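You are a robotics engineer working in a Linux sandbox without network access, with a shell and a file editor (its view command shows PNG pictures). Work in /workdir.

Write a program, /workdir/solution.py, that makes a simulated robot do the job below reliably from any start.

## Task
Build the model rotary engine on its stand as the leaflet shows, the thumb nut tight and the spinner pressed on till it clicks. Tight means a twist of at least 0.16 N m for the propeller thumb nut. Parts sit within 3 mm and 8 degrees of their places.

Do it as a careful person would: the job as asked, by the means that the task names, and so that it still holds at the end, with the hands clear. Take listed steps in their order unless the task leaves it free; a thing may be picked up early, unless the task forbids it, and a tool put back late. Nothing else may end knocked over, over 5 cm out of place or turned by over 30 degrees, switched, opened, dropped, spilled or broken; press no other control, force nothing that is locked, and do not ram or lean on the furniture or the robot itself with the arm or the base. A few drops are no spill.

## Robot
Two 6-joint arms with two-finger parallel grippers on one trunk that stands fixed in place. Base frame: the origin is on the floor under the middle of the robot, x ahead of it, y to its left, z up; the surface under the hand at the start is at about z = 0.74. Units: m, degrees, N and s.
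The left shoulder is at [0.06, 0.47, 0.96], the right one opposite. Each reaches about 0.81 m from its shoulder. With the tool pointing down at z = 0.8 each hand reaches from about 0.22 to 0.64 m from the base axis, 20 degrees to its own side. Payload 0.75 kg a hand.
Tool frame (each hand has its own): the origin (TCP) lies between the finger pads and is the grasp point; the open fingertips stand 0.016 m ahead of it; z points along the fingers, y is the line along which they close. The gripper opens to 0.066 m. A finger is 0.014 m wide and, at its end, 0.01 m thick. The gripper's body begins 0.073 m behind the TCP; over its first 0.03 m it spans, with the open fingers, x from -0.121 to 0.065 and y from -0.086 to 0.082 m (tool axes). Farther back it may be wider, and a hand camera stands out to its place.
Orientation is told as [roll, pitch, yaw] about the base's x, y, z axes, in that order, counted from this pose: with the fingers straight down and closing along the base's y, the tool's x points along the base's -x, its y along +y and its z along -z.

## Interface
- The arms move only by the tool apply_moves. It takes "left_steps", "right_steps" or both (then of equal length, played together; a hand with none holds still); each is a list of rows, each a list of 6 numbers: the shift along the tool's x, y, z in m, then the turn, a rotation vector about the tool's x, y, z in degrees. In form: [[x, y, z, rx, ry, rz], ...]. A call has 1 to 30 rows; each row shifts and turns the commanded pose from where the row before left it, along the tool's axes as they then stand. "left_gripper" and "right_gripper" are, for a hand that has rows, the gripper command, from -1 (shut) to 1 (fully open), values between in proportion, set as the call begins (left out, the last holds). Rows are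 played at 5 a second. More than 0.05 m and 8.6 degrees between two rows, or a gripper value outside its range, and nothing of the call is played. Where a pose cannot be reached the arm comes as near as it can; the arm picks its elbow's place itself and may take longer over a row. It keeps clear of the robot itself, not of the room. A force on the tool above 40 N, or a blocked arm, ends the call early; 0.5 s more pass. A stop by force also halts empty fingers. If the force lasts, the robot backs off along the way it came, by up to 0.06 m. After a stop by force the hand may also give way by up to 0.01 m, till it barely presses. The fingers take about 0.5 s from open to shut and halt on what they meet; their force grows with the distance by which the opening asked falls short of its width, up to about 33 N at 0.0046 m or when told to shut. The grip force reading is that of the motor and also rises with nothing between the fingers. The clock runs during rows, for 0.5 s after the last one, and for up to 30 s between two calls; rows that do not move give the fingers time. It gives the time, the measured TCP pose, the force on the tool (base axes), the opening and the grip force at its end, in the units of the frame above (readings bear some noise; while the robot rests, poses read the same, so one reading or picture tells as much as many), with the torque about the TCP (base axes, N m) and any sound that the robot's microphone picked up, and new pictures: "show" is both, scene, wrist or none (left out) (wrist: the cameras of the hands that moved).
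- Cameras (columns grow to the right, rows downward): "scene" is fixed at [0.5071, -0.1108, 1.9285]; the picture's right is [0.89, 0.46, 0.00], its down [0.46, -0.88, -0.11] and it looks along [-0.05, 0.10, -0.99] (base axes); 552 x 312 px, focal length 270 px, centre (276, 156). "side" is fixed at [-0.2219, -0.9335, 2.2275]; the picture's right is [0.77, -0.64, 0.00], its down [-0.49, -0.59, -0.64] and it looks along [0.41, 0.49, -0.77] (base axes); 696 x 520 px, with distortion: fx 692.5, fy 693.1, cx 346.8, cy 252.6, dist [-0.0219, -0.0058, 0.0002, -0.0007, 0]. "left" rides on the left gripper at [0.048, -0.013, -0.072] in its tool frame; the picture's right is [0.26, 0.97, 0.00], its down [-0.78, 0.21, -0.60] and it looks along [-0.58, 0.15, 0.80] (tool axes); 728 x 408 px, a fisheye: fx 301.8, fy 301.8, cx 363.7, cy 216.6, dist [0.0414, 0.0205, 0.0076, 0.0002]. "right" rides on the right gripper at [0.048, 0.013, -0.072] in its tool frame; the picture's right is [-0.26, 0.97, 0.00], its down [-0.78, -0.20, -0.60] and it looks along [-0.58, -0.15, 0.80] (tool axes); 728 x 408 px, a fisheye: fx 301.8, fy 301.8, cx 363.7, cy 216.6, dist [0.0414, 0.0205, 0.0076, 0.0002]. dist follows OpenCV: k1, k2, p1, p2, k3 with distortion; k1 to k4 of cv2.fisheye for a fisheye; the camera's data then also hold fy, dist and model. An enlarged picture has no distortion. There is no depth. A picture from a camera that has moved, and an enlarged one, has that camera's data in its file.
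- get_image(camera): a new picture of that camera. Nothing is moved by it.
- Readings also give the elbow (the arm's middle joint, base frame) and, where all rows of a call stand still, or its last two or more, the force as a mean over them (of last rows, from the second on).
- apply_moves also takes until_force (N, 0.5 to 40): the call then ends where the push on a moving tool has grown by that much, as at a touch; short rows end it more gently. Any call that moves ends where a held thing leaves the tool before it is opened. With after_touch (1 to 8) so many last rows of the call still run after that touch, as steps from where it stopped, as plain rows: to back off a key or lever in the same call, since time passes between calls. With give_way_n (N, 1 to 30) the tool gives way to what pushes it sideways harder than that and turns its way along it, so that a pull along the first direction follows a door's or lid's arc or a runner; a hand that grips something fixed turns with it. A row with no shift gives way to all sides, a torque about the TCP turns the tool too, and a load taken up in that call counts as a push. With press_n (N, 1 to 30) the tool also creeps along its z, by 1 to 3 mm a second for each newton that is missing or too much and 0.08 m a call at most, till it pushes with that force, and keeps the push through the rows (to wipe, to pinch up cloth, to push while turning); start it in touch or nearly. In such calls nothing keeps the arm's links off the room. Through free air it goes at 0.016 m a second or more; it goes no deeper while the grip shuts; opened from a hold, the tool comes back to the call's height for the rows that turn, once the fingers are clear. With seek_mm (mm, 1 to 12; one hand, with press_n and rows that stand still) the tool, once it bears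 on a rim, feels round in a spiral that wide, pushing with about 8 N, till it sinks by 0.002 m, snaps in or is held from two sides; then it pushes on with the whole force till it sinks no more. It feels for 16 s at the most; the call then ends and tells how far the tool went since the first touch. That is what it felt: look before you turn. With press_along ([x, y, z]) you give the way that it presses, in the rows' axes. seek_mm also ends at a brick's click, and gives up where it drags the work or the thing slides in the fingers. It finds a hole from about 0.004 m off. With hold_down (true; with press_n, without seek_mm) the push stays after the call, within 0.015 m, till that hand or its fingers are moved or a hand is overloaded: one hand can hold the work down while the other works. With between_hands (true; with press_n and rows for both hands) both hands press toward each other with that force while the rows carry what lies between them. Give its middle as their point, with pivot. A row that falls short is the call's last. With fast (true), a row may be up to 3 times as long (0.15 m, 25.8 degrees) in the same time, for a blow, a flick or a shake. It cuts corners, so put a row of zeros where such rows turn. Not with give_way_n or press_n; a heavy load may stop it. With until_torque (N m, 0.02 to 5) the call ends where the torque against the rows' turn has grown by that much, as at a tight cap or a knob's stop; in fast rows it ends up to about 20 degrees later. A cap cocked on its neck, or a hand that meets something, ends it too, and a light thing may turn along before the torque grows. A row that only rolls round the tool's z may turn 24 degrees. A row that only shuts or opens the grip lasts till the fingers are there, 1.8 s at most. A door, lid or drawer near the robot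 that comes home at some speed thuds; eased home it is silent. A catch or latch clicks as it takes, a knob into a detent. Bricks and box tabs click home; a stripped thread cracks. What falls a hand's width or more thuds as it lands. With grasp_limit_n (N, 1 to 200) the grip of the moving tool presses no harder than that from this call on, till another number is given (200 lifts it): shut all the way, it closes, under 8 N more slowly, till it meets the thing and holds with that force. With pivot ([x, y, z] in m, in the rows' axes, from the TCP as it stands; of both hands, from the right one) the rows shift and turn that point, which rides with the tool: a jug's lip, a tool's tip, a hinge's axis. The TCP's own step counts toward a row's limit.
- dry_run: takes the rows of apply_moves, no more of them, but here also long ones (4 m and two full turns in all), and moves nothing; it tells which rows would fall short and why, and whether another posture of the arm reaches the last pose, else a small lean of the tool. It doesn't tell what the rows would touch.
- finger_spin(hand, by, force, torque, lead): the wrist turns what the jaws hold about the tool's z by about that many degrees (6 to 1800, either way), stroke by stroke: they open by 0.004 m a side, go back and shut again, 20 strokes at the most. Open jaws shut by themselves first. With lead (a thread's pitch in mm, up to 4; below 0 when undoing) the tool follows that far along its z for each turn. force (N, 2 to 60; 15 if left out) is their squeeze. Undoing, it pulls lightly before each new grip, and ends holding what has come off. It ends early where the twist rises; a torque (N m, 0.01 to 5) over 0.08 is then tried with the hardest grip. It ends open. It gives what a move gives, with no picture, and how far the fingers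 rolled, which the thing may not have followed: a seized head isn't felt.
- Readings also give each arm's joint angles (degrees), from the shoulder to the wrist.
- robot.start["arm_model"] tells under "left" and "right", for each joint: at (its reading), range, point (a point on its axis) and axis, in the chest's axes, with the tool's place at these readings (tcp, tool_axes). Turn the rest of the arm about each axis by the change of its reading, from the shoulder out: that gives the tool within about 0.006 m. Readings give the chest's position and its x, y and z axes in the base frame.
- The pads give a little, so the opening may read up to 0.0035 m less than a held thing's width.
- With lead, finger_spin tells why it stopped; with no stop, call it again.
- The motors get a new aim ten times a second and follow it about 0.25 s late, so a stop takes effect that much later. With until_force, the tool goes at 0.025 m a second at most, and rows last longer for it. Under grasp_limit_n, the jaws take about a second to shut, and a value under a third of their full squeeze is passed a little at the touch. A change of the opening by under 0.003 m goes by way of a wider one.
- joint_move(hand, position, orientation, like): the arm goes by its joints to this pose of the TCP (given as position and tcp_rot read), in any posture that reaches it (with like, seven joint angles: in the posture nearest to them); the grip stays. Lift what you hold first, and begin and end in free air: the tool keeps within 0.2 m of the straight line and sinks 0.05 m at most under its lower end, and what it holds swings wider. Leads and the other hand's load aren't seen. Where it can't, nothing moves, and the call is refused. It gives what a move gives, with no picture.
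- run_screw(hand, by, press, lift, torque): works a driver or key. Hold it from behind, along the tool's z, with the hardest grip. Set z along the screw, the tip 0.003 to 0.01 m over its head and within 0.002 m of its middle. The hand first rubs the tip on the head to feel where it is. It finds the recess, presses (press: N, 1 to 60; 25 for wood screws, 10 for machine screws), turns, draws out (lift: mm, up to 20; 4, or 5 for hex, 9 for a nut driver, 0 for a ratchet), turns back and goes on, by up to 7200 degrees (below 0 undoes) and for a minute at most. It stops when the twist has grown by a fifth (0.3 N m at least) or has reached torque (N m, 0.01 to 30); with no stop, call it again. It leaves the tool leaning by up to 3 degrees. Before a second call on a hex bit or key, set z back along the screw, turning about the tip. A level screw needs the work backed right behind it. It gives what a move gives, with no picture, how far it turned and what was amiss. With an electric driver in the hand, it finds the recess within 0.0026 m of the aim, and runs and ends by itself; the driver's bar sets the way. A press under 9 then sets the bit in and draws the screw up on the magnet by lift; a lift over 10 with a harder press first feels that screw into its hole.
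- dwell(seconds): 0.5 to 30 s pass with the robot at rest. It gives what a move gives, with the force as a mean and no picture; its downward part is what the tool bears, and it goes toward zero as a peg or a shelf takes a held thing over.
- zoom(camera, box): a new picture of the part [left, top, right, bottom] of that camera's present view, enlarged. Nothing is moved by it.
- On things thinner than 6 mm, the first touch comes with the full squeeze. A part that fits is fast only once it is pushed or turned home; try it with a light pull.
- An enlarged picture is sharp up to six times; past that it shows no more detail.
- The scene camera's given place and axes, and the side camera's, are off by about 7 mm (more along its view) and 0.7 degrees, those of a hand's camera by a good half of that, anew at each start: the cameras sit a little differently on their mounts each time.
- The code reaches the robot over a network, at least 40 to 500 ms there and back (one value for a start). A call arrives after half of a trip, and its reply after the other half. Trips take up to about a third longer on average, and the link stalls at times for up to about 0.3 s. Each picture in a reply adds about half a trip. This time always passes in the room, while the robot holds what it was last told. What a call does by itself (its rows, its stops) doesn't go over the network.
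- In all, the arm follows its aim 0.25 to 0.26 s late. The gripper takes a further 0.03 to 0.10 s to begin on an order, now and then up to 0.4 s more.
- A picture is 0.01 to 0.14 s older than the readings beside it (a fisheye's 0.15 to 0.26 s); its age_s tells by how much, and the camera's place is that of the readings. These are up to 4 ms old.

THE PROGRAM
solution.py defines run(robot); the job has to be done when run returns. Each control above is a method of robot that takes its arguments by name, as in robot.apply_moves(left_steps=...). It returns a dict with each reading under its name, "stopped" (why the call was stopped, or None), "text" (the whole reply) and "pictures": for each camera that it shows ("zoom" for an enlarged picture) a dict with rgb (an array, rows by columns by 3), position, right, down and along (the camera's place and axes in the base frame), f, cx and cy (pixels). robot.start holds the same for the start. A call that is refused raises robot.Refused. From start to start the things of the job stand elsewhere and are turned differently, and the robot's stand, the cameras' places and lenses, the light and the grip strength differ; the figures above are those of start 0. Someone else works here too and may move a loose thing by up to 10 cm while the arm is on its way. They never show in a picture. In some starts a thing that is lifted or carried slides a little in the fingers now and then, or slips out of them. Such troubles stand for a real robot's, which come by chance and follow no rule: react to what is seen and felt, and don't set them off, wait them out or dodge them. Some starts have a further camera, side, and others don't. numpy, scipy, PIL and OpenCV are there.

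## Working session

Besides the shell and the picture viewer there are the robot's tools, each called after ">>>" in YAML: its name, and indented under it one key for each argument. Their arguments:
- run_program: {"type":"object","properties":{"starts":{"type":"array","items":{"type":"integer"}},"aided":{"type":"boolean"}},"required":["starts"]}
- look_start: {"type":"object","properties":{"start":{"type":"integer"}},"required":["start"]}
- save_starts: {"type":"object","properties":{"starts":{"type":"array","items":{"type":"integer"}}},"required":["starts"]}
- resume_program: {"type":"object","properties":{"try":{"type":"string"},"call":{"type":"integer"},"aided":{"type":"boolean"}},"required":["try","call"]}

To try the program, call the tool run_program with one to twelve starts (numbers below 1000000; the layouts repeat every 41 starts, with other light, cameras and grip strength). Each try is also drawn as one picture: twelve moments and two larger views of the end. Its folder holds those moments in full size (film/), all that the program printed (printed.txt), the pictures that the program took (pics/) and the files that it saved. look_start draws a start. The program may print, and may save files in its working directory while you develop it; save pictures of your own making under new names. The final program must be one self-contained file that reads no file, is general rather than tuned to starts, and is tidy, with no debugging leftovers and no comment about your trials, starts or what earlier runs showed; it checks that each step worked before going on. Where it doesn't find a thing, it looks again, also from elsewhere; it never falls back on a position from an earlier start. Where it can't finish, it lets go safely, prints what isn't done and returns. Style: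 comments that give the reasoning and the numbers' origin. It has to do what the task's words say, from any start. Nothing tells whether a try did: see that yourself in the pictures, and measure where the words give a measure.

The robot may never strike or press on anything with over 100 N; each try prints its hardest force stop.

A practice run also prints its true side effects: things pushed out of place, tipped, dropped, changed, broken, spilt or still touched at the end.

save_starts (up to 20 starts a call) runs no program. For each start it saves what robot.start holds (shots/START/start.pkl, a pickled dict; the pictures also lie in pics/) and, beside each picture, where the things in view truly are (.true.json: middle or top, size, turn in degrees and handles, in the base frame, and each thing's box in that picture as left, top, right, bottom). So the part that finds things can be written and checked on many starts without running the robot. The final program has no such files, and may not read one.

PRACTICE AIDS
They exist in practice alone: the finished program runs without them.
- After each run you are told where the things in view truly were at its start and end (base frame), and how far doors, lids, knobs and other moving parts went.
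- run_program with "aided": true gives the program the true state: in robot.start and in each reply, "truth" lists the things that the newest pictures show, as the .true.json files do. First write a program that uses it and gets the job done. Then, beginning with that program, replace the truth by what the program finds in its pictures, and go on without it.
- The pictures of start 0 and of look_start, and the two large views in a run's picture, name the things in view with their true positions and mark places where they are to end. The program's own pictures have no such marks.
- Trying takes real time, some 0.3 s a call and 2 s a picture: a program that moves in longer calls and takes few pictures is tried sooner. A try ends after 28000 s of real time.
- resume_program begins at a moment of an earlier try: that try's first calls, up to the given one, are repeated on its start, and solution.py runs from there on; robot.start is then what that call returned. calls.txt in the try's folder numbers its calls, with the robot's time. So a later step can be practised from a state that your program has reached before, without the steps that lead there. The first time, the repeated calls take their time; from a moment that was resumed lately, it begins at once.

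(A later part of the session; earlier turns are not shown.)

```bash
cd /workdir; cat src/k_build.py src/h_bench.py
```

```text
from j_hands import *

# ---------------------------------------------------------------- building the engine


class Builder(Hands):

    def on_axis(self, height):
        return apply(self.stand.pose, Z * height * MM)

    def above(self, T):
        """How far the held thing is above a pose."""
        return self.carried().pose[2, 3] - T[2, 3]

    def slide_down(self, T):
        """Takes the held thing down what guides it, and rocks it a little where it sticks. Returns the height left."""
        arm, stalls = self.holder, 0
        while self.above(T) > 0.7 * MM and stalls < 3:
            left = self.above(T)
            # A push that is held back must not turn sideways, or friction wedges the part on its guide.
            push = -Z * (0.5 + min(left / (8 * MM), 1.5) + 1.5 * stalls)
            low = shifted(T, Z * max(left - (2 if stalls else 7) * MM, 0))
            rocks = np.array([[1, 0, 2], [0, 1, -2], [-1, 0, 2], [0, -1, -2]] * bool(stalls) + [[0, 0, 0]]) * 0.8 * DEG * stalls
            arm.follow([arm.toward(self.tool_for(nudged(low, np.r_[0, 0, 0, rock])), arm.q) for rock in rocks.repeat(2, 0)], push=push)
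            self.check(arm)
            stalls = stalls + 1 if left - self.above(T) < 0.3 * min(left, 8 * MM) else 0
            log('   slide', gap(T, self.carried().pose) / U, stalls, level=1)  #dev
        return self.above(T)

    def line_up(self, at, reference, focus, within):
        """Holds the thing just above its way in, measuring and correcting till the pictures agree.

        at gives the thing's pose at a height above that, by the model's place as last seen.
        """
        arm, before = self.holder, None
        for _ in range(4):
            seen = self.relate(reference, focus)
            T = self.tool_for(at(4))
            arm.settle(T, within, 2 * MM, 0.8 * DEG)
            self.check(arm)
            log(' over', gap(at(0), self.carried().pose) / U, seen, level=1)  #dev
            if seen and before is not None and norm(gap(before, T) / np.r_[[1 * MM] * 3, [1.5 * DEG] * 3]) < 1:
                return
            before = T

    def loose(self, kind):
        return [thing for thing in self.bench.all(kind) if not thing.placed]

    def enter(self, goal):
        """Threads the held disc onto the shaft, or the mounting ring onto the rods. Returns the goal's pose."""
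        arm, kind, on_stand = self.holder, self.held.kind, inv(self.stand.pose) @ goal.pose
        entry = ROD_TOP if kind is RING else SHAFT_TOP

        def at(height):
            return self.stand.pose @ pose(Z * (entry + height) * MM, on_stand[:3, :3])

        self.go(arm, self.tool_for(at(SHAFT_TOP + 14 - entry)))
        focus = np.array([self.on_axis(entry - drop) for drop in range(0, 32, 2)])
        self.watch(arm, focus, [self.tool_for(at(4)), self.tool_for(goal.pose)], kind.sketch)
        self.threading = True
        if kind is RING:
            arm.follow(arm.line(self.tool_for(at(14)), 8 * MM), learn=True, still=2)
        self.take_bearings(arm)
        depth = 8 if kind not in (NUT, SPINNER) else 2.5
        for _ in range(4):
            self.line_up(at, self.stand, focus, 0.5 * MM)
            left = arm.sink(self.tool_for(at(-8)), 4 * MM, 2 * MM)
            self.check(arm)
            log(' entry left %.1f' % (left / MM), gap(at(-8), self.carried().pose) / U)  #dev
            if left < (11 - depth) * MM:
                return self.stand.pose @ on_stand
            arm.follow(arm.line(self.tool_for(at(8)), 5 * MM), still=2)
        raise Trouble('the %s does not go onto the stand' % kind.name)

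    def find_placed(self, thing, seat, rise, at_once):
        """Looks for a thing at its seat or up to a rise above it. Returns its height above the seat, or None.

        at_once begins with the cameras where they are.
        """
        reference = self.bench.all(CRANKCASE if thing.kind is CYLINDER else STAND)[0]
        about = reference.middle if thing.kind is CYLINDER else self.on_axis(SHAFT_TOP - 10)
        fit = Thing(thing.kind, shifted(seat, Z * rise / 2), None)
        points = np.r_[extent(Thing(thing.kind, seat, None), 8 * MM), extent(fit, 8 * MM), [about + Z * 15 * MM]]
        for near in (True, False)[not at_once:]:
            views = [arm.zoom_on(points) for arm in self.arms] if near else []
            for aside in () if near else (-25 * DEG, 25 * DEG):
                arm = self.nearest(about)
                if self.face(arm, points.mean(0), 0.25, 45 * DEG, aside):
                    self.take_bearings(arm)
                    views.append(arm.zoom_on(points))
            for view in views:
                self.align(view, reference, about, [(thing.kind.sketch, seat)])
            others = [self.occluders(view, thing) for view in views]
            fit.pose = shifted(seat, Z * rise / 2)
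            fit.slide_to_fit(views, others, Z[None], rise / 2 + 3 * MM)
            for reach in (2 * MM, 1 * MM):
                fit.spread = spread_of(0.7 * MM, np.array([1.5, 1.5, 2]) * DEG)
                shares = [fit.measure(view, reach, hiding) for view, hiding in zip(views, others)]
            log(' placed', gap(seat, fit.pose) / U, np.array(shares))  #dev
            for view in views: show('placed', view, fit)  #dev
            if max(shares, default=0) > 0.45:
                thing.pose = fit.pose
                return fit.pose[2, 3] - seat[2, 3]
        return None

    def fit_disc(self, kind):
        goal = self.fetch(kind, next(iter(self.loose(kind)), None), seats_on_shaft(self.stand, kind))
        thing, T = self.held, self.enter(goal)
        left = self.slide_down(T)
        log(' left %.1f' % (left / MM))  #dev
        seat = shifted(T, Z * (kind.seat - T[2, 3]))
        self.let_go(seat)
        height = self.find_placed(thing, seat, left + T[2, 3] - kind.seat + 2 * MM, True)
        thing.placed = True

    def attempt(self, step, *arguments):
        """Does a step, and after a mishap begins it anew."""
        self.bench.mishaps = []
        while True:
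            try:
                if self.bench.mishaps:
                    self.recover()
                return step(*arguments)
            except (Trouble, self.robot.Refused) as trouble:
                log('TROUBLE', trouble)  #dev
                self.bench.mishaps.append(trouble)
                if len(self.bench.mishaps) > 3:
                    raise

    def best_cylinder(self, goal):
        """The loose cylinder that is easiest to bring to a slot, as far as is known."""
        loose = self.loose(CYLINDER)
        moves = [choose(self.bench, self.arms, thing, [goal], limit=8) for thing in loose]
        if any(moves):
            return min(zip(loose, moves), key=lambda pair: pair[1].cost if pair[1] else np.inf)[0]
        wanted = choose(self.bench, self.arms, Thing(CYLINDER, pose(Z), None), [goal], picking=False)
        return min(loose, key=lambda thing: norm(thing.middle - (wanted.arm.shoulder if wanted else 0)), default=None)

    def fit_cylinder(self, slot):
        case = self.bench.all(CRANKCASE)[0]
        goal = slot_goal(case, slot)
        self.fetch(CYLINDER, self.best_cylinder(goal), [goal])
        thing, arm = self.held, self.holder

        def at(height):
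            return shifted(slot_pose(case.pose, slot), (16 + height) * MM * Z)

        self.go(arm, self.tool_for(at(12)))
        flange = apply(at(0), np.array([[x, y, z] for x in (-1, 6) for y in (-7, 0, 7) for z in (-7, 2, 12)]) * MM)
        self.watch(arm, flange, [self.tool_for(at(4)), self.tool_for(at(-16))])
        self.take_bearings(arm)
        for _ in range(4):
            self.line_up(lambda height: at(height - 1), case, extent(case, 2 * MM), 0.4 * MM)
            if self.feel_in(at(0)):
                break
            self.relate(case, extent(case, 2 * MM)); log(' missed', gap(at(0), self.carried().pose) / U)  #dev
            arm.follow(arm.line(self.tool_for(at(7)), 5 * MM), still=2)
        else:
            raise Trouble('a cylinder does not go into its slot')
        left = self.slide_down(at(-16))
        self.relate(case, extent(case, 2 * MM)); log(' left', left / MM, 'seen', gap(at(-16), self.carried().pose) / U)  #dev
        self.let_go(at(-16))
        height = self.find_placed(thing, at(-16), 18 * MM, True)
        thing.placed = True

    def feel_in(self, T):
        """Lands the held thing lightly on the rim round pose T and slides it about till it drops in."""
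        arm = self.holder
        for i in range(22):
            aside = 0.22 * MM * np.sqrt(max(i - 3, 0)) * radial(2.4 * i)
            miss = gap(self.carried().pose, T)[:3]
            if miss[2] > 2 * MM:
                return True
            arm.creep((miss + aside) * [1, 1, 0] + arm.give(-0.8 * Z), learn=False)
            self.check(arm)
            log('   feel', gap(T, self.carried().pose) / U, level=1)  #dev
        return False
from g_find import *

# ---------------------------------------------------------------- what lies on the bench

# The most telling kinds come first, so that what they explain is not taken for something else.
KIT = {STAND: 1, RING: 1, INTAKE: 1, PROPELLER: 1, PUSH_RODS: 1, CRANKCASE: 1, COVER: 1, BOSS: 1, CYLINDER: 9,
       NUT: 1, WASHER: 1, SPINNER: 1, PEDESTAL: 3, PEG: 12}


class Bench:
    """The mat, the leaflet behind it, and the things found."""

    def __init__(self, middle, arms=()):
        self.middle, self.arms = middle, arms
        self.things = []
        self.mishaps = []       # what has gone wrong in the present step
        self.leaflet = (-np.inf, np.inf)        # its ends along y

    @property
    def whim(self):
        """After a mishap the costs of the grasps are shuffled by this much, so that another one gets its turn."""
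        return 1.5 * len(self.mishaps)

    def on_mat(self, point, margin=0.0):
        return np.all(np.abs(point - self.middle)[..., :2] < MAT_SIZE / 2 - margin, -1)

    def measure(self, views):
        """Finds the mat's edges and the leaflet's ends."""
        def profile(points, test):      # how much of each row of points passes, where any view shows it
            passed, shown = np.zeros((2, len(points)))
            for view in views:
                flat = points.reshape(-1, 3)
                valid = shows(view, flat) & (unit(view.pose[:3, 3] - flat)[:, 2] > 0.6)
                passed += (valid & test(view, colours_at(view, flat))).reshape(len(points), -1).sum(1)
                shown += valid.reshape(len(points), -1).sum(1)
            return passed / np.maximum(shown, 1)

        steps = np.arange(-30, 31) * MM
        for axis in (0, 1):
            out, along = np.eye(3)[axis], np.linspace(-0.45, 0.45, 60)[:, None] * MAT_SIZE[1 - axis] * np.eye(3)[1 - axis]
            green = [profile(self.middle + (steps[:, None, None] + sign * MAT_SIZE[axis] / 2) * out + along,
                             lambda view, rgb: is_mat(rgb)) - 0.4 for sign in (-1, 1)]
            self.middle = self.middle + out * steps[np.argmax(np.cumsum(green[1] - green[0]))]
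        y = self.middle[1] + np.arange(-0.5, 0.5, 0.01)
        strip = y[:, None, None] * Y + (self.middle[0] + MAT_SIZE[0] / 2 + np.arange(40, 76, 3)[:, None] * MM) * X
        paper = np.convolve(profile(strip, lambda view, rgb: likeness(view, rgb, 'paper') > 0.3), np.ones(3) / 3, 'same')
        total = np.r_[0, np.cumsum(paper - 0.25)]
        first, last = np.unravel_index(np.argmax(np.triu(total - total[:, None])), (len(total),) * 2)
        if last - first > 15:
            self.leaflet = (y[first] - 0.015, y[last - 1] + 0.015)

    def floor(self, points, margin=-3 * MM):
        return np.where(self.on_mat(points, margin), 0.0, TABLE)

    def headroom(self, points):
        """How far points are from mat, table and leaflet, which begins 15 mm behind the mat and leans by 28 degrees."""
        x, y, z = np.moveaxis(points, -1, 0)
        before = self.middle[0] + MAT_SIZE[0] / 2 + 12 * MM + 0.48 * z - x
        return np.minimum(z - self.floor(points), np.max([before, self.leaflet[0] - y, y - self.leaflet[1], z - 0.28], 0))

    def all(self, kind):
        return [thing for thing in self.things if thing.kind is kind]

    def plans(self, views):
        """Parts lie on the mat or just beside it; what lies farther off belongs to other work."""
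        edge = MAT_SIZE / 2 + 0.09
        return [Plan(view, self.middle[:2] - edge, self.middle[:2] + edge) for view in views]

    def explained(self, point, kind):
        """Whether a thing already found lies at this place."""
        for thing in self.things:
            local = apply(inv(thing.pose), point)
            if thing.kind is CYLINDER:
                if norm(local[:2] - [np.clip(local[0], 0, 55 * MM), 0]) < 13 * MM or norm(point - thing.middle) < 15 * MM:
                    return True
            elif thing.kind not in (PEG, PEDESTAL) or kind in (PEG, PEDESTAL):
                if norm((point - thing.middle)[:2]) < thing.kind.radius + min(kind.radius, 10 * MM) / 2:
                    return True
        return False

    def search(self, views, kinds=KIT):
        """Adds what the views show of the kinds that are not complete yet. Returns the things added."""
        plans, added = self.plans(views), []
        for kind in kinds:
            wanted = KIT[kind] - len(self.all(kind))
            if wanted <= 0:
                continue
            fits, tried = [], []
            for score, eye, ray, angle in sorted((p for plan in plans for p in plan.peaks(kind, 0.25)), key=lambda p: -p[0]):
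                point = eye + ray
                if not self.on_mat(point, -0.055) or self.explained(point, kind) or any(norm(point - p) < max(kind.radius, 16 * MM) for p in tried):
                    continue
                tried.append(point)
                chosen = best_views(views, point, 30 * MM if kind is CYLINDER else kind.radius)
                floors = [0] + [TABLE] * (not self.on_mat(point, 10 * MM)) + [9 * MM] * (kind in (PROPELLER, WASHER, NUT))
                if chosen:
                    thing = identify(kind, chosen, eye, ray, angle, floors)
                    fits.append((thing.share * (1 if kind is CYLINDER else thing.colour_match(chosen)), thing))
                if sum(merit > 0.55 for merit, _ in fits) >= wanted or len(tried) >= wanted + 4:
                    break
            for merit, thing in sorted(fits, key=lambda fit: -fit[0]):
                if merit > 0.3 and len(self.all(kind)) < KIT[kind] and not self.explained(thing.middle, kind):
                    thing.merit = merit
                    self.things.append(thing)
                    added.append(thing)
        return added
```

```bash
cd /workdir; cat src/c_arm.py
```

```text
from b_grid import *

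# ---------------------------------------------------------------- the arms

HAND_DOWN = np.diag([-1.0, 1.0, -1.0])      # the tool's axes at roll, pitch and yaw 0
JOINTS = [0, 1, 3, 4, 5, 6]                 # the third of the seven readings belongs to no joint
FULL_OPENING = 66 * MM
KINK = np.arctan2(0.06, 0.3)                # the elbow lies this much ahead of the upper arm's own line


class Trouble(Exception):
    """A step did not go as it should."""


class Arm:
    """One arm, with the errors of its readings learnt from what its camera sees.

    Poses are in the mat's frame: z = 0 on the mat, x and y along its grid, the origin near the robot's.
    Joint angles q are always those of the readings.
    """

    # What is learnt, with its spread as the task's words give it: six joint offsets, the place and
    # lean of the arm's foot, the camera's seat on the hand, and the sag of shoulder, elbow and wrist.
    SPREAD = np.r_[[2.5 * DEG] * 6, [15 * MM] * 2, 6 * MM, [1 * DEG] * 3, [4 * MM] * 3, [0.5 * DEG] * 3, [0.3 * DEG] * 3]
    # Each joint's stiffness in N m per radian, from the force readings against the joint's lag.
    STIFFNESS = np.array([100, 90, 200, 40, 100, 10.0])

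    def __init__(self, robot, side, mat):
        self.robot, self.side, self.mat = robot, side, mat
        start = robot.start
        model, chest = start['arm_model'][side], pose(start['chest position'], np.transpose(start['chest axes']))
        self.at = np.radians(model['at'])[JOINTS]
        # Within its range, elbow and wrist are kept from going straight, where they follow badly.
        self.low = np.maximum(np.radians(model['range'])[JOINTS, 0], np.radians([-180, -180, 28, -115, 7, -180]))
        self.high = np.minimum(np.radians(model['range'])[JOINTS, 1], np.radians([180, 180, 165, 115, 112, 180]))
        self.points = apply(chest, np.array(model['point'])[JOINTS])
        self.axes = unit(np.array(model['axis'])[JOINTS]) @ chest[:3, :3].T
        self.home = self.read_pose(start)
        self.lens = start['pictures'][side]
        self.seat = inv(self.home) @ camera_pose(self.lens)
        self.shoulder = apply(inv(mat), self.points[1])
        self.errors = np.zeros(len(self.SPREAD))
        self.sightings, self.calibrated = [], False
        self.q = self.at.copy()
        self.aim = self.at.copy()
        self.slack = np.zeros(6)            # how far the middle of each joint's play lies off the expected
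        self.command = self.home.copy()
        self.opening, self.squeeze = start[side + '_opening'], 0.0
        self.stopped, self.said = None, ''

    # ---- kinematics

    def read_pose(self, reply):
        axes = Rotation.from_euler('xyz', reply[self.side + '_tcp_rot'], degrees=True).as_matrix()
        return pose(reply[self.side + '_position'], axes @ HAND_DOWN)

    def chain(self, q):
        """The tool's pose by the robot's own model, and each joint's axis and a point on it."""
        R, t = np.eye(3), np.zeros(3)
        axes, points = np.empty((6, 3)), np.empty((6, 3))
        for j in range(6):
            axes[j], points[j] = R @ self.axes[j], R @ self.points[j] + t
            R = R @ turn(self.axes[j] * (q[j] - self.at[j]))
            t = points[j] - R @ self.points[j]
        return pose(t, R) @ self.home, axes, points

    def foot(self, errors):
        return inv(self.mat) @ pose(self.points[1] + errors[6:9], turn(errors[9:12])) @ pose(-self.points[1])

    def true_chain(self, q, errors=None):
        """The same, in the mat's frame and with the errors learnt."""
        e = self.errors if errors is None else errors
        lean = np.array([q[1] + KINK, q[1] + q[2], q[1] + q[2] + q[4]])      # of upper arm, forearm and hand
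        load = np.cumsum((np.sin(lean) * [1.0, 0.7, 0.2])[::-1])[::-1]
        T, axes, points = self.chain(q + e[:6] + np.array([0, e[18] * load[0], e[19] * load[1], 0, e[20] * load[2], 0]))
        foot = self.foot(e)
        return foot @ T, axes @ foot[:3, :3].T, apply(foot, points)

    def camera_seat(self, errors=None):
        e = self.errors if errors is None else errors
        return nudged(self.seat, e[12:18])

    def camera(self, q=None):
        return self.true_chain(self.q if q is None else q)[0] @ self.camera_seat()

    def tool(self, q=None):
        return self.true_chain(self.q if q is None else q)[0]

    @staticmethod
    def jacobian(T, axes, points):
        return np.c_[np.cross(axes, T[:3, 3] - points), axes].T

    def _solve(self, chain, T, q):
        for _ in range(25):
            here, axes, points = chain(q)
            miss = gap(here, T)
            if np.abs(miss).max() < 2e-6:
                return q
            J = self.jacobian(here, axes, points)
            step = np.linalg.solve(J.T @ J + 1e-7 * np.eye(6), J.T @ miss)
            q = q + step * min(1, 0.4 / np.abs(step).max())
        return None

    def rough(self, poses):
        """Joint angles for many tool poses at once, elbow up and wrist unflipped, from the arm's triangle.

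        A pose beyond reach gives a straight elbow, which the limits rule out.
        """
        poses = inv(self.foot(self.errors)) @ poses
        upper, fore, hand = self.points[2] - self.points[1], self.points[4] - self.points[2], self.home[:3, 3] - self.points[4]
        y, z = poses[..., :3, 1], poses[..., :3, 2]
        to_wrist = poses[..., :3, 3] - norm(hand) * z - self.points[1]
        reach, a, b = norm(to_wrist), norm(upper), norm(fore)
        elbow = np.arccos(np.clip((reach ** 2 - a ** 2 - b ** 2) / (2 * a * b), -1, 1))
        lean = np.arccos(to_wrist[..., 2] / reach) - np.arctan2(b * np.sin(elbow), a + b * np.cos(elbow))
        azimuth = np.arctan2(to_wrist[..., 1], to_wrist[..., 0])
        forearm = radial(azimuth) * np.sin(lean + elbow)[..., None] + Z * np.cos(lean + elbow)[..., None]
        level, hinge = radial(azimuth + np.pi / 2), unit(np.cross(forearm, z))

        def angle(u, v, axis):
            return np.arctan2(np.sum(np.cross(u, v) * axis, -1), np.sum(u * v, -1))

        return np.stack([azimuth * self.axes[0, 2], lean - KINK, elbow + KINK,
                         angle(level, hinge, forearm) * np.sign(self.axes[3] @ fore), angle(forearm, z, hinge),
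                         angle(hinge, y, z) * np.sign(self.axes[5] @ hand)], -1) - self.errors[:6]

    def solve(self, T, spare=3 * DEG):
        """The joint angles for a tool pose; None where there are none."""
        q = self.rough(T)
        q = self._solve(self.true_chain, T, q) if self.within_limits(q, spare - 4 * DEG) else None
        return q if q is not None and self.within_limits(q, spare) else None

    def within_limits(self, q, spare=3 * DEG):
        return np.all((q > self.low + spare) & (q < self.high - spare), -1)

    def toward(self, T, q):
        """Joint angles near q for a pose on the way: its place counts, its orientation may give."""
        first, W = q, np.diag([1, 1, 1, 0.01, 0.01, 0.01])
        for _ in range(5):
            here, axes, points = self.true_chain(q)
            J = self.jacobian(here, axes, points)
            step = np.linalg.solve(J.T @ W @ J + 1e-4 * np.eye(6), J.T @ W @ gap(here, T) + 1e-4 * (first - q))
            q = np.clip(q + step * min(1, 0.4 / max(np.abs(step).max(), 1e-9)), self.low, self.high)
        return q

    def strain(self, poses):
        """How awkward each pose is: 0 for an easy one, infinite out of reach."""
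        q = self.rough(poses)
        _, _, elbow, roll, pitch, spin = np.moveaxis(q, -1, 0) / DEG
        over = np.maximum([(55 - elbow) / 15, (elbow - 135) / 15, (28 - pitch) / 12, (pitch - 95) / 10, (abs(spin) - 140) / 25], 0)
        return np.where(self.within_limits(q, 5 * DEG), (over ** 2).sum(0) + 0.5 * (roll / 90) ** 2, np.inf)

    # ---- learning the errors

    def sight(self, view):
        """Notes where the mat's grid shows the camera to be, up to whole squares. Says whether it did."""
        C = fit_grid(view, view.pose, 0.03 if self.calibrated else 0.2)
        if C is None or self.calibrated and norm(gap(view.pose, C)[:3]) > 6 * MM:
            return False
        H = grid_terms(view, C, 0.5)[0] / 0.3 ** 2 + np.diag(np.r_[[1.0] * 3, [0.01] * 3])
        floor = np.diag(np.r_[[0.2 * MM] * 3, [0.04 * DEG] * 3] ** 2)       # what the model leaves unexplained
        self.sightings = self.sightings[:8] + self.sightings[8:][-24:] + [(view.q, C, np.linalg.inv(H) + floor)]
        if self.calibrated:
            self.refit()
            view.pose = self.camera(view.q)
        return True

    def calibrate(self, phase=None):
        """Settles on which square each sighting lies, and returns where the grid lies against the robot's axes.

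        The lines' directions and spacing alone fix the errors to a few millimetres, which tells the squares.
        """
        self.refit(False)
        misses = np.array([gap(self.camera(q), C)[:2] for q, C, _ in self.sightings])
        own = np.angle(np.exp(2j * np.pi * misses / GRID).sum(0)) / (2 * np.pi) * GRID
        own = own if phase is None else phase + wrap(own - phase, GRID)
        self.sightings = [(q, shifted(C, np.r_[own + wrap(miss - own, GRID) - miss, 0]), covariance)
                          for (q, C, covariance), miss in zip(self.sightings, misses)]
        self.refit()
        self.refit()
        self.calibrated = True
        return own

    def shift_frame(self, by):
        """Takes all sightings to lie some whole squares farther along the grid."""
        self.sightings = [(q, shifted(C, by), covariance) for q, C, covariance in self.sightings]
        self.errors[6:9] += by
        self.refit()

    def refit(self, squares_known=True):
        for _ in range(2 if squares_known else 4):
            H, g = np.diag(self.SPREAD ** -2), self.errors / self.SPREAD ** 2
            for q, C, covariance in self.sightings:
                miss, J = self._sighting_terms(q, C)
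                W = np.linalg.inv(covariance + (0 if squares_known else np.diag([1.0, 1.0, 0, 0, 0, 0])))
                if self.calibrated:
                    W = W / (1 + miss @ W @ miss / 50)
                H, g = H + J.T @ W @ J, g + J.T @ W @ miss
            self.errors = self.errors - np.linalg.solve(H, g)

    def _sighting_terms(self, q, C):
        T, axes, points = self.true_chain(q)
        here = T @ self.camera_seat()
        joints = self.jacobian(here, axes, points)
        lean = np.array([q[1] + KINK, q[1] + q[2], q[1] + q[2] + q[4]])
        load = np.cumsum((np.sin(lean) * [1.0, 0.7, 0.2])[::-1])[::-1]
        foot = self.jacobian(here, np.eye(3), points[1])
        J = np.c_[joints, np.eye(6)[:, :3], foot, np.kron(np.eye(2), T[:3, :3]), joints[:, [1, 2, 4]] * load]
        return gap(C, here), J

    # ---- moving

    def _heard(self, reply):
        """Joint angles and pose are each rounded; together they tell the angles more finely."""
        rough = q = np.radians(reply[self.side + '_joint angles'])[JOINTS]
        read, W = self.read_pose(reply), np.diag(np.r_[[0.06 * MM] * 3, [0.04 * DEG] * 3] ** -2)
        for _ in range(2):
            T, axes, points = self.chain(q)
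            J, firm = self.jacobian(T, axes, points), (0.04 * DEG) ** -2
            q = q + np.linalg.solve(J.T @ W @ J + firm * np.eye(6), J.T @ W @ gap(T, read) + firm * (rough - q))
        self.q = q
        self.opening, self.squeeze = reply[self.side + '_opening'], reply[self.side + '_gripper_force']
        self.stopped, self.said = reply['stopped'], reply['text']
        if self.stopped:        # a stop leaves the commanded pose at the measured one
            self.aim, self.command = q.copy(), read

    def jump(self, q):
        """Goes by the joints to these angles. As the pose is told outright, the commanded pose is then known."""
        T = self.chain(q)[0]
        angles = Rotation.from_matrix(T[:3, :3] @ HAND_DOWN).as_euler('xyz', degrees=True)
        self.aim, self.command = q.copy(), T
        self._heard(self.robot.joint_move(hand=self.side, position=T[:3, 3].tolist(), orientation=angles.tolist(),
                                          like=np.insert(q / DEG, 2, 0).tolist()))

    def play_of(self, q):
        """The middle and the half width of the band of aim less angle in which friction holds each joint still.

        The arm's weight bears on the shoulder's band in proportion to the reach.
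        """
        reach = 0.3 * (np.sin(q[1] + KINK) + np.sin(q[1] + q[2])) + 0.1 * np.sin(q[1] + q[2] + q[4])
        middle = np.array([0, -0.45 - 1.85 * reach, -0.3, 0, 0, 0]) * DEG
        return middle + self.slack, np.array([0.15, 0.75 + 0.75 * reach, 0.33, 0.1, 0.2, 0.15]) * DEG

    def send(self, poses, opening=None, still=0, **options):
        """Sends the commanded pose through a list of poses. Rows are rounded as the robot rounds them."""
        rows = []
        for T in poses:
            step = inv(self.command) @ T
            shift, roll = np.round(step[:3, 3], 4), np.round(turn_of(step) / DEG, 2)
            rows.append([*shift.tolist(), *roll.tolist()])
            self.command = self.command @ pose(shift, turn(roll * DEG))
        rows += [[0.0] * 6] * max(still, not rows)
        if opening is not None:
            options[self.side + '_gripper'] = float(np.clip(2 * opening / FULL_OPENING - 1, -1, 1))
        for first in range(0, len(rows), 30):
            self._heard(self.robot.apply_moves(**{self.side + '_steps': rows[first:first + 30]}, **options))
            if self.stopped:
                break

    def play(self, aims, **options):
        """Sends the arm through a list of joint aims, in rows within the allowed size."""
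        poses = [self.command]
        for aim in aims:
            count = 1
            while True:
                more = [self.chain(self.aim + (aim - self.aim) * (i + 1) / count)[0] for i in range(count)]
                steps = np.array([gap(a, b) for a, b in zip(poses[-1:] + more, more)])
                size = max(norm(steps[:, :3]).max() / 0.049, norm(steps[:, 3:]).max() / (8.5 * DEG))
                if size <= 1:
                    break
                count = int(np.ceil(count * size))
            poses += more
            self.aim = aim.copy()
        self.send(poses[1:], **options)

    def _note_play(self, way):
        """A joint that has just turned one way rests at that edge of its band; any other lies inside it."""
        middle, half = self.play_of(self.q)
        lag = self.aim - self.q - middle
        self.slack = np.clip(self.slack + np.where(way != 0, lag - way * half, lag - np.clip(lag, -half, half)),
                             -0.8 * DEG, 0.8 * DEG)

    def straining(self, force):
        """How far the joints' aims must lead for the tool to push with a force."""
        return self.jacobian(*self.true_chain(self.q))[:3].T @ force / self.STIFFNESS

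    def give(self, force):
        """How far a free tool moves when told to push with a force."""
        return self.jacobian(*self.true_chain(self.q))[:3] @ self.straining(force)

    def follow(self, path, learn=False, push=np.zeros(3), **options):
        """Moves through joint angles, each joint led by its play in the direction that it turns."""
        aims, last, start = [], self.q, self.q
        lead = self.aim - self.q
        for q in path:
            middle, half = self.play_of(q)
            way = np.clip((q - last) / (0.06 * DEG), -1, 1)
            lead = middle + way * half + (1 - np.abs(way)) * np.clip(lead - middle, -half, half)
            aims.append(q + lead + self.straining(push))
            last = q
        self.play(aims, **options)
        if learn and not self.stopped:
            self._note_play(np.where((np.abs(way) == 1) & ((self.q - start) * way > 0.1 * DEG), way, 0))

    def creep(self, by, weights=(1, 1, 0.3), learn=True, **options):
        """Shifts the tool a little without a turn of the commanded pose, which would land about 1 mm astray.

        The shift to command is the one whose effect, through the joints' play, comes nearest.
        """
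        to_aims = np.linalg.inv(self.jacobian(*self.chain(self.aim)))[:, :3]
        J, (middle, half), start = self.jacobian(*self.true_chain(self.q))[:3], self.play_of(self.q), self.q
        lattice = np.stack(np.meshgrid(*[np.arange(-7, 8)] * 3), -1).reshape(-1, 3)
        best = np.array(by, float)
        for pitch in (1.2 * MM, 0.3 * MM, 0.1 * MM):
            shifts = best + lattice * pitch
            lag = self.aim + shifts @ to_aims.T - start - middle
            effect = (lag - np.clip(lag, -half, half)) @ J.T
            best = shifts[np.argmin(norm((effect - by) * weights) ** 2 + 0.001 * norm(shifts - by) ** 2)]
        self.aim = self._solve(self.chain, shifted(self.command, best), self.aim)
        self.send([shifted(self.command, best)], **options)
        if learn and not self.stopped:
            self._note_play(np.where(np.abs(self.q - start) > 0.08 * DEG, np.sign(self.q - start), 0))

    def settle(self, T, within=1 * MM, height=1.5 * MM, lean=1 * DEG, tries=8):
        """Brings the tool to a pose nearby, by its readings. Says whether it got there."""
        for _ in range(tries):
            miss = gap(self.tool(), T)
            if norm(miss[:2]) < within and abs(miss[2]) < height and norm(miss[3:]) < lean:
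                return True
            if norm(miss[3:]) > lean or miss[2] > height or norm(miss[:3]) > 6 * MM:
                q = self.solve(T, 0)
                if q is None:
                    return False
                self.follow([q], learn=True, still=1)
            else:
                self.creep(np.r_[miss[:2], min(miss[2], 0)], still=1)
            if self.stopped:
                return False
        return False

    def sink(self, T, step=8 * MM, within=0.7 * MM, way=Z):
        """Lowers the tool onto a pose, from a direction, in short steps steered by the readings. Returns the height left.

        Each step asks only for itself, so that what holds the tool up is pressed with a few newtons at most.
        """
        stalls = 0
        while stalls < 2:
            miss = gap(self.tool(), T)[:3]
            if miss[2] > -within:
                break
            down, height = min(max(-0.8 * miss[2], 1 * MM), step), self.tool()[2, 3]
            aside = miss + way / way[2] * max(-miss[2] - down, 0)
            self.creep(np.r_[aside[:2], -down - 2 * MM * stalls], learn=not stalls)
            stalls = stalls + 1 if height - self.tool()[2, 3] < 0.25 * down or self.stopped else 0
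            log('   sink', gap(T, self.tool()) / U, self.stopped or '', level=2)  #dev
        return self.tool()[2, 3] - T[2, 3]

    def line(self, T, step=0.04, start=None):
        """Joint angles along the straight way to a tool pose; None if that pose is out of reach."""
        start = self.q if start is None else start
        goal, here = self.solve(T, 0), self.tool(start)
        if goal is None:
            return None
        count = int(max(1, np.ceil(norm(T[:3, 3] - here[:3, 3]) / step), np.ceil(np.abs(goal - start).max() / (8 * DEG))))
        path = []
        for i in range(1, count):
            q = start + (goal - start) * i / count
            path.append(self.toward(pose(here[:3, 3] + (T[:3, 3] - here[:3, 3]) * i / count, self.tool(q)[:3, :3]), q))
        return path + [goal]

    # ---- looking

    def rest(self):
        """Waits till the arm has all but stopped, and reads where."""
        for _ in range(6):
            before = self.tool()
            self.send([])
            if norm(gap(before, self.tool())[:3]) < 0.5 * MM:
                return

    def zoom(self, box):
        """An enlarged picture, taken at rest, since a picture is older than the readings."""
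        self.rest()
        view = View(self.robot.zoom(camera=self.side, box=[int(round(b)) for b in box])['pictures']['zoom'])
        view.q, view.side, view.opening = self.q.copy(), self.side, self.opening
        self.place(view)
        return view

    def zoom_on(self, points, margin=6):
        """An enlarged picture of some points in the mat's frame."""
        pixels = to_pixels(self.lens, apply(inv(self.camera()), points))
        size = np.array(self.lens['rgb'].shape[1::-1])
        low = np.clip(pixels.min(0) - margin, 0, size - 40)
        return self.zoom([*low, *np.clip(pixels.max(0) + margin, low + 40, size)])

    def place(self, view):
        """Works out anew where a picture of this arm's was taken, with all that has been learnt since."""
        view.pose, view.tool = self.camera(view.q), self.tool(view.q)

    def looking(self, target, distance, swing=0.0, lean=0.0, aside=0.0):
        """The most upright tool pose in reach that shows a point in the open space just ahead of the fingers.

        The line of sight leans away from the shoulder by lean at least, and sideways by aside; swing turns
        the hand about it.
        """
        eye = self.seat[:3, 3]
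        ray = unit([0, 0, 0.085] - eye)
        upright = turn(unit(np.cross(HAND_DOWN @ ray, -Z)) * np.arccos(ray[2])) @ HAND_DOWN
        outward = turn(Z * np.arctan2(*(target - self.shoulder)[1::-1]))
        for angle in np.arange(lean, 75 * DEG, 5 * DEG):
            R = outward @ turn(-Y * angle) @ turn(X * aside) @ turn(Z * swing) @ upright
            T = pose(target - R @ (eye + ray * distance), R)
            if self.strain(T) < 2.5:
                return T
        return None
```

```bash
cd /workdir; cat src/i_plan.py; cat dev3.py
```

```text
from h_bench import *

# ---------------------------------------------------------------- keeping clear, and choosing grasps

HAND_CLOUDS = {side: Shape().add(body).add(fingers_shape(FULL_OPENING)).cloud(10 * MM) for side, body in BODIES.items()}
FINGER_CORNERS = np.concatenate([solid[3] for solid in FINGER.solids])
BODY_CORNERS = {side: np.concatenate([solid[3] for solid in body.solids]) for side, body in BODIES.items()}


class Space:
    """What an arm must keep clear of: the bench, the things on it, and maybe the other hand."""

    def __init__(self, bench, arm, without=(), other=None, more=()):
        self.bench, self.arm = bench, arm
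        clouds = [thing.cloud() for thing in bench.things if thing not in without] + list(more)
        self.points = np.concatenate(clouds + ([apply(other.tool(), HAND_CLOUDS[other.side])] if other else [[Z * 9]]))
        self.tree = cKDTree(self.points)

    def hand(self, T, opening):
        """The hand's clearance. Body and forearm are known less exactly than the fingers and get a margin."""
        local = apply(inv(T), self.points)
        local = local[np.all(np.abs(local - [-0.03, 0, -0.1]) < [0.125, 0.11, 0.15], 1)]
        folded = np.c_[local[:, 0], np.abs(local[:, 1]) - opening / 2, local[:, 2]]
        tips = FINGER_CORNERS + Y * opening / 2
        fingers, body = apply(T, np.r_[tips, tips * [1, -1, 1]]), apply(T, BODY_CORNERS[self.arm.side])
        wrist = apply(T, -0.2 * Z)
        forearm = wrist + np.outer([0, 0.05, 0.1], unit(self.arm.shoulder + 0.25 * Z - wrist))
        return min(FINGER.distances(folded).min(initial=0.03), self.bench.headroom(fingers).min(),
                   BODIES[self.arm.side].distances(local).min(initial=0.03) - 3 * MM,
                   self.bench.headroom(body).min() - 6 * MM, self.tree.query(forearm)[0].min() - 0.045,
                   norm((body - self.arm.shoulder)[:, :2]).min() - 0.11)

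    def load(self, points):
        return min(self.tree.query(points, distance_upper_bound=0.05)[0].min(), self.bench.headroom(points).min())

    def route(self, goal, opening, load=None, margin=22 * MM):
        """Joint angles that swing the hand to a goal, lifted just enough over whatever stands between.

        load is the points of a held thing in the tool's frame.
        """
        arm = self.arm
        ends = arm.tool(), arm.tool(goal)
        count = int(max(2, norm(gap(*ends)[:3]) / (15 * MM), np.abs(goal - arm.q).max() / (4 * DEG)))
        shares = np.linspace(0, 1, count + 1)
        swing = [arm.q + (goal - arm.q) * share for share in shares]
        poses = [arm.tool(q) for q in swing]
        for T, share in zip(poses, shares):
            T[2, 3] = ends[0][2, 3] + (ends[1][2, 3] - ends[0][2, 3]) * share

        def clearance(q):
            T = arm.tool(q)
            points = apply(T, TIP[None] if load is None else load)
            # Loose things may have been moved, so the route also stays above any of them, known or not.
            return min(self.hand(T, opening), self.load(points), points[:, 2].min() - 22 * MM)

        def lifted(i, lift):
            # What this much lift doesn't clear is the leaflet, so from there on the hand also draws back.
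            return arm.toward(shifted(poses[i], min(lift, 0.22) * Z - max(lift - 0.22, 0) * X), swing[i])

        # Near its ends a route need be no clearer than they are.
        places = np.array([T[:3, 3] for T in poses])
        needed = np.min([np.full(count + 1, margin)] + [clearance(swing[i]) - 2 * MM + 0.7 * norm(places - places[i])
                                                        for i in (0, -1)], 0)
        lifts, checked = np.zeros(count + 1), np.full(count + 1, -1.0)
        apart = np.abs(np.arange(count + 1) - np.arange(count + 1)[:, None])
        while np.any(lifts > checked + MM):
            for i in np.nonzero(lifts > checked + MM)[0]:
                while clearance(lifted(i, lifts[i])) < needed[i]:
                    lifts[i] += 15 * MM
                    if lifts[i] > 0.35:
                        raise Trouble('there is no free way for the %s hand' % arm.side)
                checked[i] = lifts[i]
            lifts = (lifts - 15 * MM * apart).max(1)
        # The arm trails its aim and cuts corners, so it rises a step early.
        lifts = np.maximum(lifts, (lifts - 15 * MM * np.maximum(apart - 1, 0)).max(1))
        rise, fall = (np.arange(0, lift, 20 * MM)[1:] for lift in lifts[[0, -1]])
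        over = [lifted(i, lifts[i]) for i in range(count + 1)]
        return ([lifted(0, lift) for lift in rise] + over[:1] * (2 if len(rise) else 1) + over[1:-1][1::2 if load is None else 1]
                + over[-1:] * (2 if len(fall) else 1) + [lifted(count, lift) for lift in fall[::-1]] + [goal])


def gripping(tip, axes):
    """The tool's pose with the middle of its fingertips at a point."""
    return pose(tip - axes @ TIP, axes)


def way_out(T):
    """The direction in which open fingers leave a thing: as near to straight up as their plane allows."""
    return unit(Z - T[:3, 1] * T[2, 1])


# Crankcase and cover are no narrower than the opening, so they are taken this far off their middle.
CHORDS = {CRANKCASE: 9 * MM, COVER: 5 * MM}
WIDTHS = {CYLINDER: 20.6 * MM, CRANKCASE: 64 * MM, COVER: 64 * MM}


def backing(kind, T, grasp):
    """At a chord the fingers have no room to spare, so they come down farther out, by this shift, and slide in."""
    return T[:3, :3] @ unit(apply(grasp, TIP) * [1, 1, 0]) * (17 * MM - CHORDS[kind]) if kind in CHORDS else 0 * Z


def width_of(kind):
    return WIDTHS.get(kind, 2 * kind.radius)


def opening_for(kind):
    return min(width_of(kind) + (8 if kind is CYLINDER else 11) * MM, FULL_OPENING)


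@functools.cache
def grasps_of(kind):
    """All ways to hold a kind, as tool poses in its frame, and their costs."""
    found = []
    if kind is CYLINDER:
        for along, depth, pitch, aside, flip in itertools.product((30, 40, 24), (7, 4), np.arange(-45, 46, 7.5),
                                                                  np.arange(-135, 136, 7.5), (0, np.pi)):
            R = turn(X * aside * DEG) @ turn(Y * pitch * DEG) @ HAND_DOWN @ turn(Z * flip)
            found.append((gripping((X * along + R[:, 2] * depth) * MM, R),
                          (along != 30) + 0.7 * (depth < 7) + (pitch / 35) ** 2 + (wrap(aside, 45) / 12) ** 2))
    else:
        # The fingertips stay above spokes; beside the thin washer they go as low as its pedestal lets them.
        clear = {INTAKE: 7, PUSH_RODS: 4.5, WASHER: -1.8}.get(kind, 1.5) * MM
        # Seen from a flat of the nine-sided parts, the flanks at the chord are within 10 degrees of parallel.
        yaws = NINTHS + np.pi if kind in CHORDS else np.arange(0, 360, 10) * DEG
        for yaw, pitch, flip, higher in itertools.product(yaws, np.arange(0, 51, 5) * DEG, (0, np.pi), (0, 2.7 * MM)):
            R = turn(Z * yaw) @ turn(-Y * pitch) @ HAND_DOWN @ turn(Z * flip)
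            ahead = -CHORDS[kind] - TIP_WIDTH / 2 * np.cos(pitch) if kind in CHORDS else 6 * MM * np.sin(pitch)
            tip = ahead * radial(yaw) + Z * (clear + higher + TIP_WIDTH / 2 * np.sin(pitch))
            found.append((gripping(tip, R), (pitch / (45 * DEG)) ** 2 + 0.5 * (flip > 0) + 2 * (higher > 0)))
    return np.array([T for T, _ in found]), np.array([cost for _, cost in found])


class Goal:
    """Where a thing may be let go, what that choice costs, and from how high it comes down to there.

    seat is where it then comes to rest. A goal on the bench has the arm and grasp that are to take it on, if any.
    """

    def __init__(self, T, cost=0.0, rise=30 * MM, seat=None, on_bench=False, then=None):
        self.pose, self.cost, self.rise, self.seat = T, cost, rise, T if seat is None else seat
        self.on_bench, self.then = on_bench, then


Move = collections.namedtuple('Move', 'cost arm grasp goal')


def crossing(arm, poses):
    """A cost for a hand that leans toward the other arm, whose camera is to watch from there."""
    toward_other = unit((arm.shoulder * [1, -1, 1] - poses[..., :3, 3])[..., :2])
    return (np.maximum(-np.sum(poses[..., :2, 2] * toward_other, -1) - 0.1, 0) / 0.2) ** 2


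def slant(poses):
    """A cost for fingers that close on a slant above the bench, where the lower one has no room."""
    sine = np.abs(poses[..., 2, 1])
    return np.where((sine < 0.55) & (poses[..., 2, 2] < -0.4), (sine / 0.3) ** 2, np.inf)


def choose(bench, arms, thing, goals, held=None, picking=True, limit=30.0):
    """The cheapest move of a thing to a goal with both ends in reach and clear; None if there is none.

    held is the grasp already made, if any; picking False leaves aside how the thing lies now.
    """
    kind, opening = thing.kind, opening_for(thing.kind)
    grasps, costs = grasps_of(kind) if held is None else (held[None], np.zeros(1))
    if kind is CYLINDER and not picking and held is None:
        costs = costs + 2 * np.abs(lean_of(grasps)) / (45 * DEG)        # it would have to be rolled on the mat first
    picking, options = picking and held is None, []
    costs = costs + bench.whim * np.random.default_rng(len(bench.mishaps)).random(len(costs))
    for a, arm in enumerate(arms):
        first = costs + (arm.strain(thing.pose @ grasps) + slant(thing.pose @ grasps) if picking else 0)
        usable = np.nonzero(first < limit)[0]
        for m, goal in enumerate(goals):
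            places = goal.pose @ grasps[usable]
            total = first[usable] + goal.cost + (slant(places) if goal.on_bench else crossing(arm, places))
            keep = total < limit
            places, total = places[keep], total[keep] + arm.strain(places[keep])
            places[:, 2, 3] += goal.rise
            total += arm.strain(places)
            options.append(np.c_[total, np.tile([a, m], (len(total), 1)), usable[keep]][total < limit])
    options = np.concatenate(options + [np.zeros((0, 4))])
    # Of the thing itself, only spokes and blades are in the hand's way.
    outer = thing.cloud()[(norm(kind.cloud[:, :2]) > kind.radius + 5 * MM) & (kind is not CYLINDER)]
    spaces, known = {arm: Space(bench, arm, [thing], more=[outer] * picking) for arm in bench.arms}, {}

    def free(arm, place, grasp, rise, least):
        T = place @ grasp
        key = arm, rise, tuple(np.round(T[:3].ravel(), 3))
        if key not in known:
            shifts = [0 * Z, *(backing(kind, place, grasp) + np.outer([0, 12, 30], MM * way_out(T)))[kind not in CHORDS:],
                      *np.outer(np.arange(1, 4) / 3, rise * Z)[:3 * bool(rise)]]
            known[key] = all(spaces[arm].hand(shifted(T, by), opening) > least for by in shifts)
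        return known[key]

    for cost, *index in options[np.argsort(options[:, 0])]:
        arm, goal, grasp = arms[int(index[0])], goals[int(index[1])], grasps[int(index[2])]
        if ((not picking or free(arm, thing.pose, grasp, 0, 0.5 * MM))
                and (goal.then is None or free(goal.then.arm, goal.seat, goal.then.grasp, 0, 0.5 * MM))
                and free(arm, goal.pose, grasp, goal.rise, 0.3 * MM if held is None else -1 * MM)):
            log('  choose', kind.name, arm.side, 'cost %.1f' % cost, 'checks', len(known), 'z', grasp[:3, 2], 'tip', apply(grasp, TIP) / MM, 'q', np.round(arm.rough(goal.pose @ grasp) / DEG), 'at', np.round(goal.pose[:3, 3] / MM), level=1 + (not picking and held is None))  #dev
            return Move(cost, arm, grasp, goal)
        if len(known) > 3000:
            break
    return None


def roll_of(T):
    """How far a lying cylinder is rolled from having its post up."""
    return np.arctan2(T[..., 2, 1], T[..., 2, 2])


def spots(bench, thing, wanted=(), count=160):
    """Goals on free parts of the mat, the cheaper the nearer they bring a thing to one of the moves wanted."""
    kind = thing.kind
    others = cKDTree(np.concatenate([other.cloud()[:, :2] for other in bench.things if other is not thing]))
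    places = bench.middle + np.stack(np.meshgrid(*[np.arange(0.03 - size, size - 0.02, 0.025) for size in MAT_SIZE / 2], 0), -1).reshape(-1, 3)
    places = places[others.query(places[:, :2])[0] > min(kind.radius, 20 * MM) + 15 * MM]
    outline = kind.cloud[ConvexHull(kind.cloud).vertices]
    outline = np.r_[outline, kind.cloud[::len(kind.cloud) // 60]] - kind.middle
    poses, costs = [], []
    # A cylinder rests on any flat of its eight-sided barrel.
    for roll in np.arange(-90, 91, 45) * DEG if kind is CYLINDER else [0]:
        for yaw in np.arange(0, 360, 30 if kind.fold < 2 else 15) * DEG:
            R = turn(Z * yaw) @ turn(X * roll)
            points = places[:, None] + outline @ R.T
            room = others.query(points[..., :2], distance_upper_bound=0.04)[0].min(1).clip(0, 0.04)
            for place, gap_left in zip(*(values[(room > 8 * MM) & bench.on_mat(points, 5 * MM).all(1)] for values in (places, room))):
                poses.append(pose(place - R @ kind.middle + Z * (kind.height if kind is CYLINDER else kind.height / 2), R))
                costs.append(2 * (1 - gap_left / 0.04) ** 2 + 2 * norm(place - thing.middle))
    if not poses:
        return []
    poses, costs = np.array(poses), np.array(costs)
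    onward = np.zeros((1, len(poses)))
    if wanted:
        onward = np.array([move.cost + np.minimum(move.arm.strain(poses @ move.grasp) + slant(poses @ move.grasp),
                                                  # Where one step is not enough, each 45 degrees of roll needs another.
                                                  8 + 6 * np.abs(roll_of(poses) + lean_of(move.grasp)) / (45 * DEG)
                                                  if kind is CYLINDER else np.inf) for move in wanted])
    costs = costs + onward.min(0)
    # Each roll and each half of the mat keeps its share, since the cheapest may be out of the first arm's reach.
    groups = np.round(poses[:, 2, 1] * 3) * 100 + np.floor((poses[:, 1, 3] - bench.middle[1]) / 0.11)
    rank = np.zeros(len(poses))
    for group in np.unique(groups):
        members = np.nonzero(groups == group)[0]
        rank[members[np.argsort(costs[members])]] = np.arange(len(members))
    goals = []
    for i in np.argsort(costs + 1.5 * rank)[:count]:
        then = wanted[np.argmin(onward[:, i])] if wanted and np.isfinite(costs[i]) else None
        then = then if then and np.isfinite(then.arm.strain(poses[i] @ then.grasp) + slant(poses[i] @ then.grasp)) else None
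        goals.append(Goal(shifted(poses[i], 0.5 * MM * Z), costs[i], 25 * MM, poses[i], True, then))
    return goals


def lean_of(grasp):
    """How far a grasp is rolled about a cylinder's axis."""
    return np.arctan2(grasp[..., 1, 2], -grasp[..., 2, 2])


def seats_on_shaft(stand, kind):
    """The places of a disc. Where the hand would meet the shaft, it may slide the last bit by itself."""
    goals = []
    for yaw in NINTHS[::3] if kind.fold == 3 else np.arange(0, 360, 10) * DEG:
        seat = stand.pose @ pose(Z * kind.seat, turn(Z * yaw))
        for slide in np.array([0, 4, 8, 16, 28]) * MM:
            if slide < 5 * MM or kind.seat + slide < (ROD_TOP - 15) * MM:
                goals.append(Goal(shifted(seat, Z * slide), slide / (5 * MM), (SHAFT_TOP + 12) * MM - kind.seat - slide, seat))
    return goals


def slot_pose(crankcase, slot):
    """A cylinder's place: its flange in the middle of the slot's play, and on the slot's floor."""
    return crankcase @ spun(Z * NINTHS[slot]) @ pose(np.array([25.05, 0, 12]) * MM)


def slot_goal(crankcase, slot):
    return Goal(slot_pose(crankcase.pose, slot), 0, 24 * MM)


def slot_order(bench, arms, crankcase):
    """The order in which to fill the slots: a hand that must lean sideways needs the slot on that side still empty."""
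    model, spare = [thing for thing in bench.things if thing.placed], Thing(CYLINDER, pose(Z), None)

    @functools.cache
    def cost(slot, before, after):
        if not (before and after) and cost(slot, True, True) < 1.5:
            return cost(slot, True, True)
        trial = copy.copy(bench)
        trial.things = model + [Thing(CYLINDER, slot_pose(crankcase.pose, (slot + step) % 9), None)
                                for step, filled in ((-1, before), (1, after), (-2, before), (2, after)) if filled]
        move = choose(trial, arms, spare, [slot_goal(crankcase, slot)], picking=False)
        return move.cost if move else 100

    # later[i] says that slot i comes after slot i - 1; round the circle they can't all agree.
    later = min((later for later in itertools.product((False, True), repeat=9) if 0 < sum(later) < 9),
                key=lambda later: sum(cost(i, later[i], not later[(i + 1) % 9]) for i in range(9)))
    order = []
    while len(order) < 9:
        ready = [i for i in range(9) if i not in order and (not later[i] or (i - 1) % 9 in order)
                 and (later[(i + 1) % 9] or (i + 1) % 9 in order)]
        order.append(max(ready, key=lambda i: cost(i, True, True)))
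    log('slots', [(i, round(heading(slot_pose(crankcase.pose, i)) / DEG), round(cost(i, later[i], not later[(i + 1) % 9]), 1)) for i in order])  #dev
    return order
"""dev harness: logging, overlays, checkpoints"""
import sys,os,pickle,time,traceback,glob; sys.path.insert(0,'/workdir/src'); sys.path.insert(0,'/workdir')
from dev2 import *
import a_geom
exec('from %s import *'%sorted(glob.glob('/workdir/src/?_*.py'))[-1].split('/')[-1][:-3])
KINDS={k.name:k for k in KIT}
def _kind(n): return KINDS[n]
Kind.__reduce__=lambda self:(_kind,(self.name,))
class Proxy:
    def __init__(s,r,n=0): s._r=r; s.n=n; s.Refused=r.Refused; s.start=r.start; s.clock=0; s.last=None
    def __getattr__(s,k):
        f=getattr(s._r,k)
        def g(**a):
            s.n+=1; o=f(**a); s.clock=o.get('clock',s.clock); s.last=o
            if k in('apply_moves','joint_move','dwell','finger_spin'):
                snd=[l for l in o['text'].split('\n') if 'sound' in l.lower() or 'heard' in l.lower()]
                if snd or o.get('stopped'): _log('    !!',snd,o.get('stopped') or '')
            return o
        return g
ST={}
def _log(*a,level=0):
    r=ST.get('robot'); P('%d|%d|%d'%(level,r.n if r else 0,r.clock if r else 0),*a)
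def _show(tag,v,*things):
    d=View.__new__(View); d.__dict__.update({k:x for k,x in v.__dict__.items() if k not in('fingers',)})
    keep(d,tag,things=[(t.kind.name,t.pose.copy()) for t in things],call=ST['robot'].n); _log('  pic',len(LOG)-1,tag,level=2)
def save(job,name):
    r=job.robot; job.robot=None
    for a in job.arms: a.robot=None
    pickle.dump((job,r.n),open('ck_%s.pkl'%name,'wb')); job.robot=r
    for a in job.arms: a.robot=r
    _log('== checkpoint',name,r.n,'cpu %.0f'%time.process_time())
def begin(robot,cls,ck=None):
    HOOKS['log']=_log; HOOKS['show']=_show
    if ck:
        job,n=pickle.load(open(ck,'rb')); job.__class__=cls; r=Proxy(robot,n); job.robot=r
        for a in job.arms: a.robot=r
    else: r=Proxy(robot); job=cls(r)
    ST['robot']=r; return job
def guarded(f):
    def run(robot):
        try: f(robot)
        except Exception: _log(traceback.format_exc()); print(traceback.format_exc()[-300:])
    return run
```

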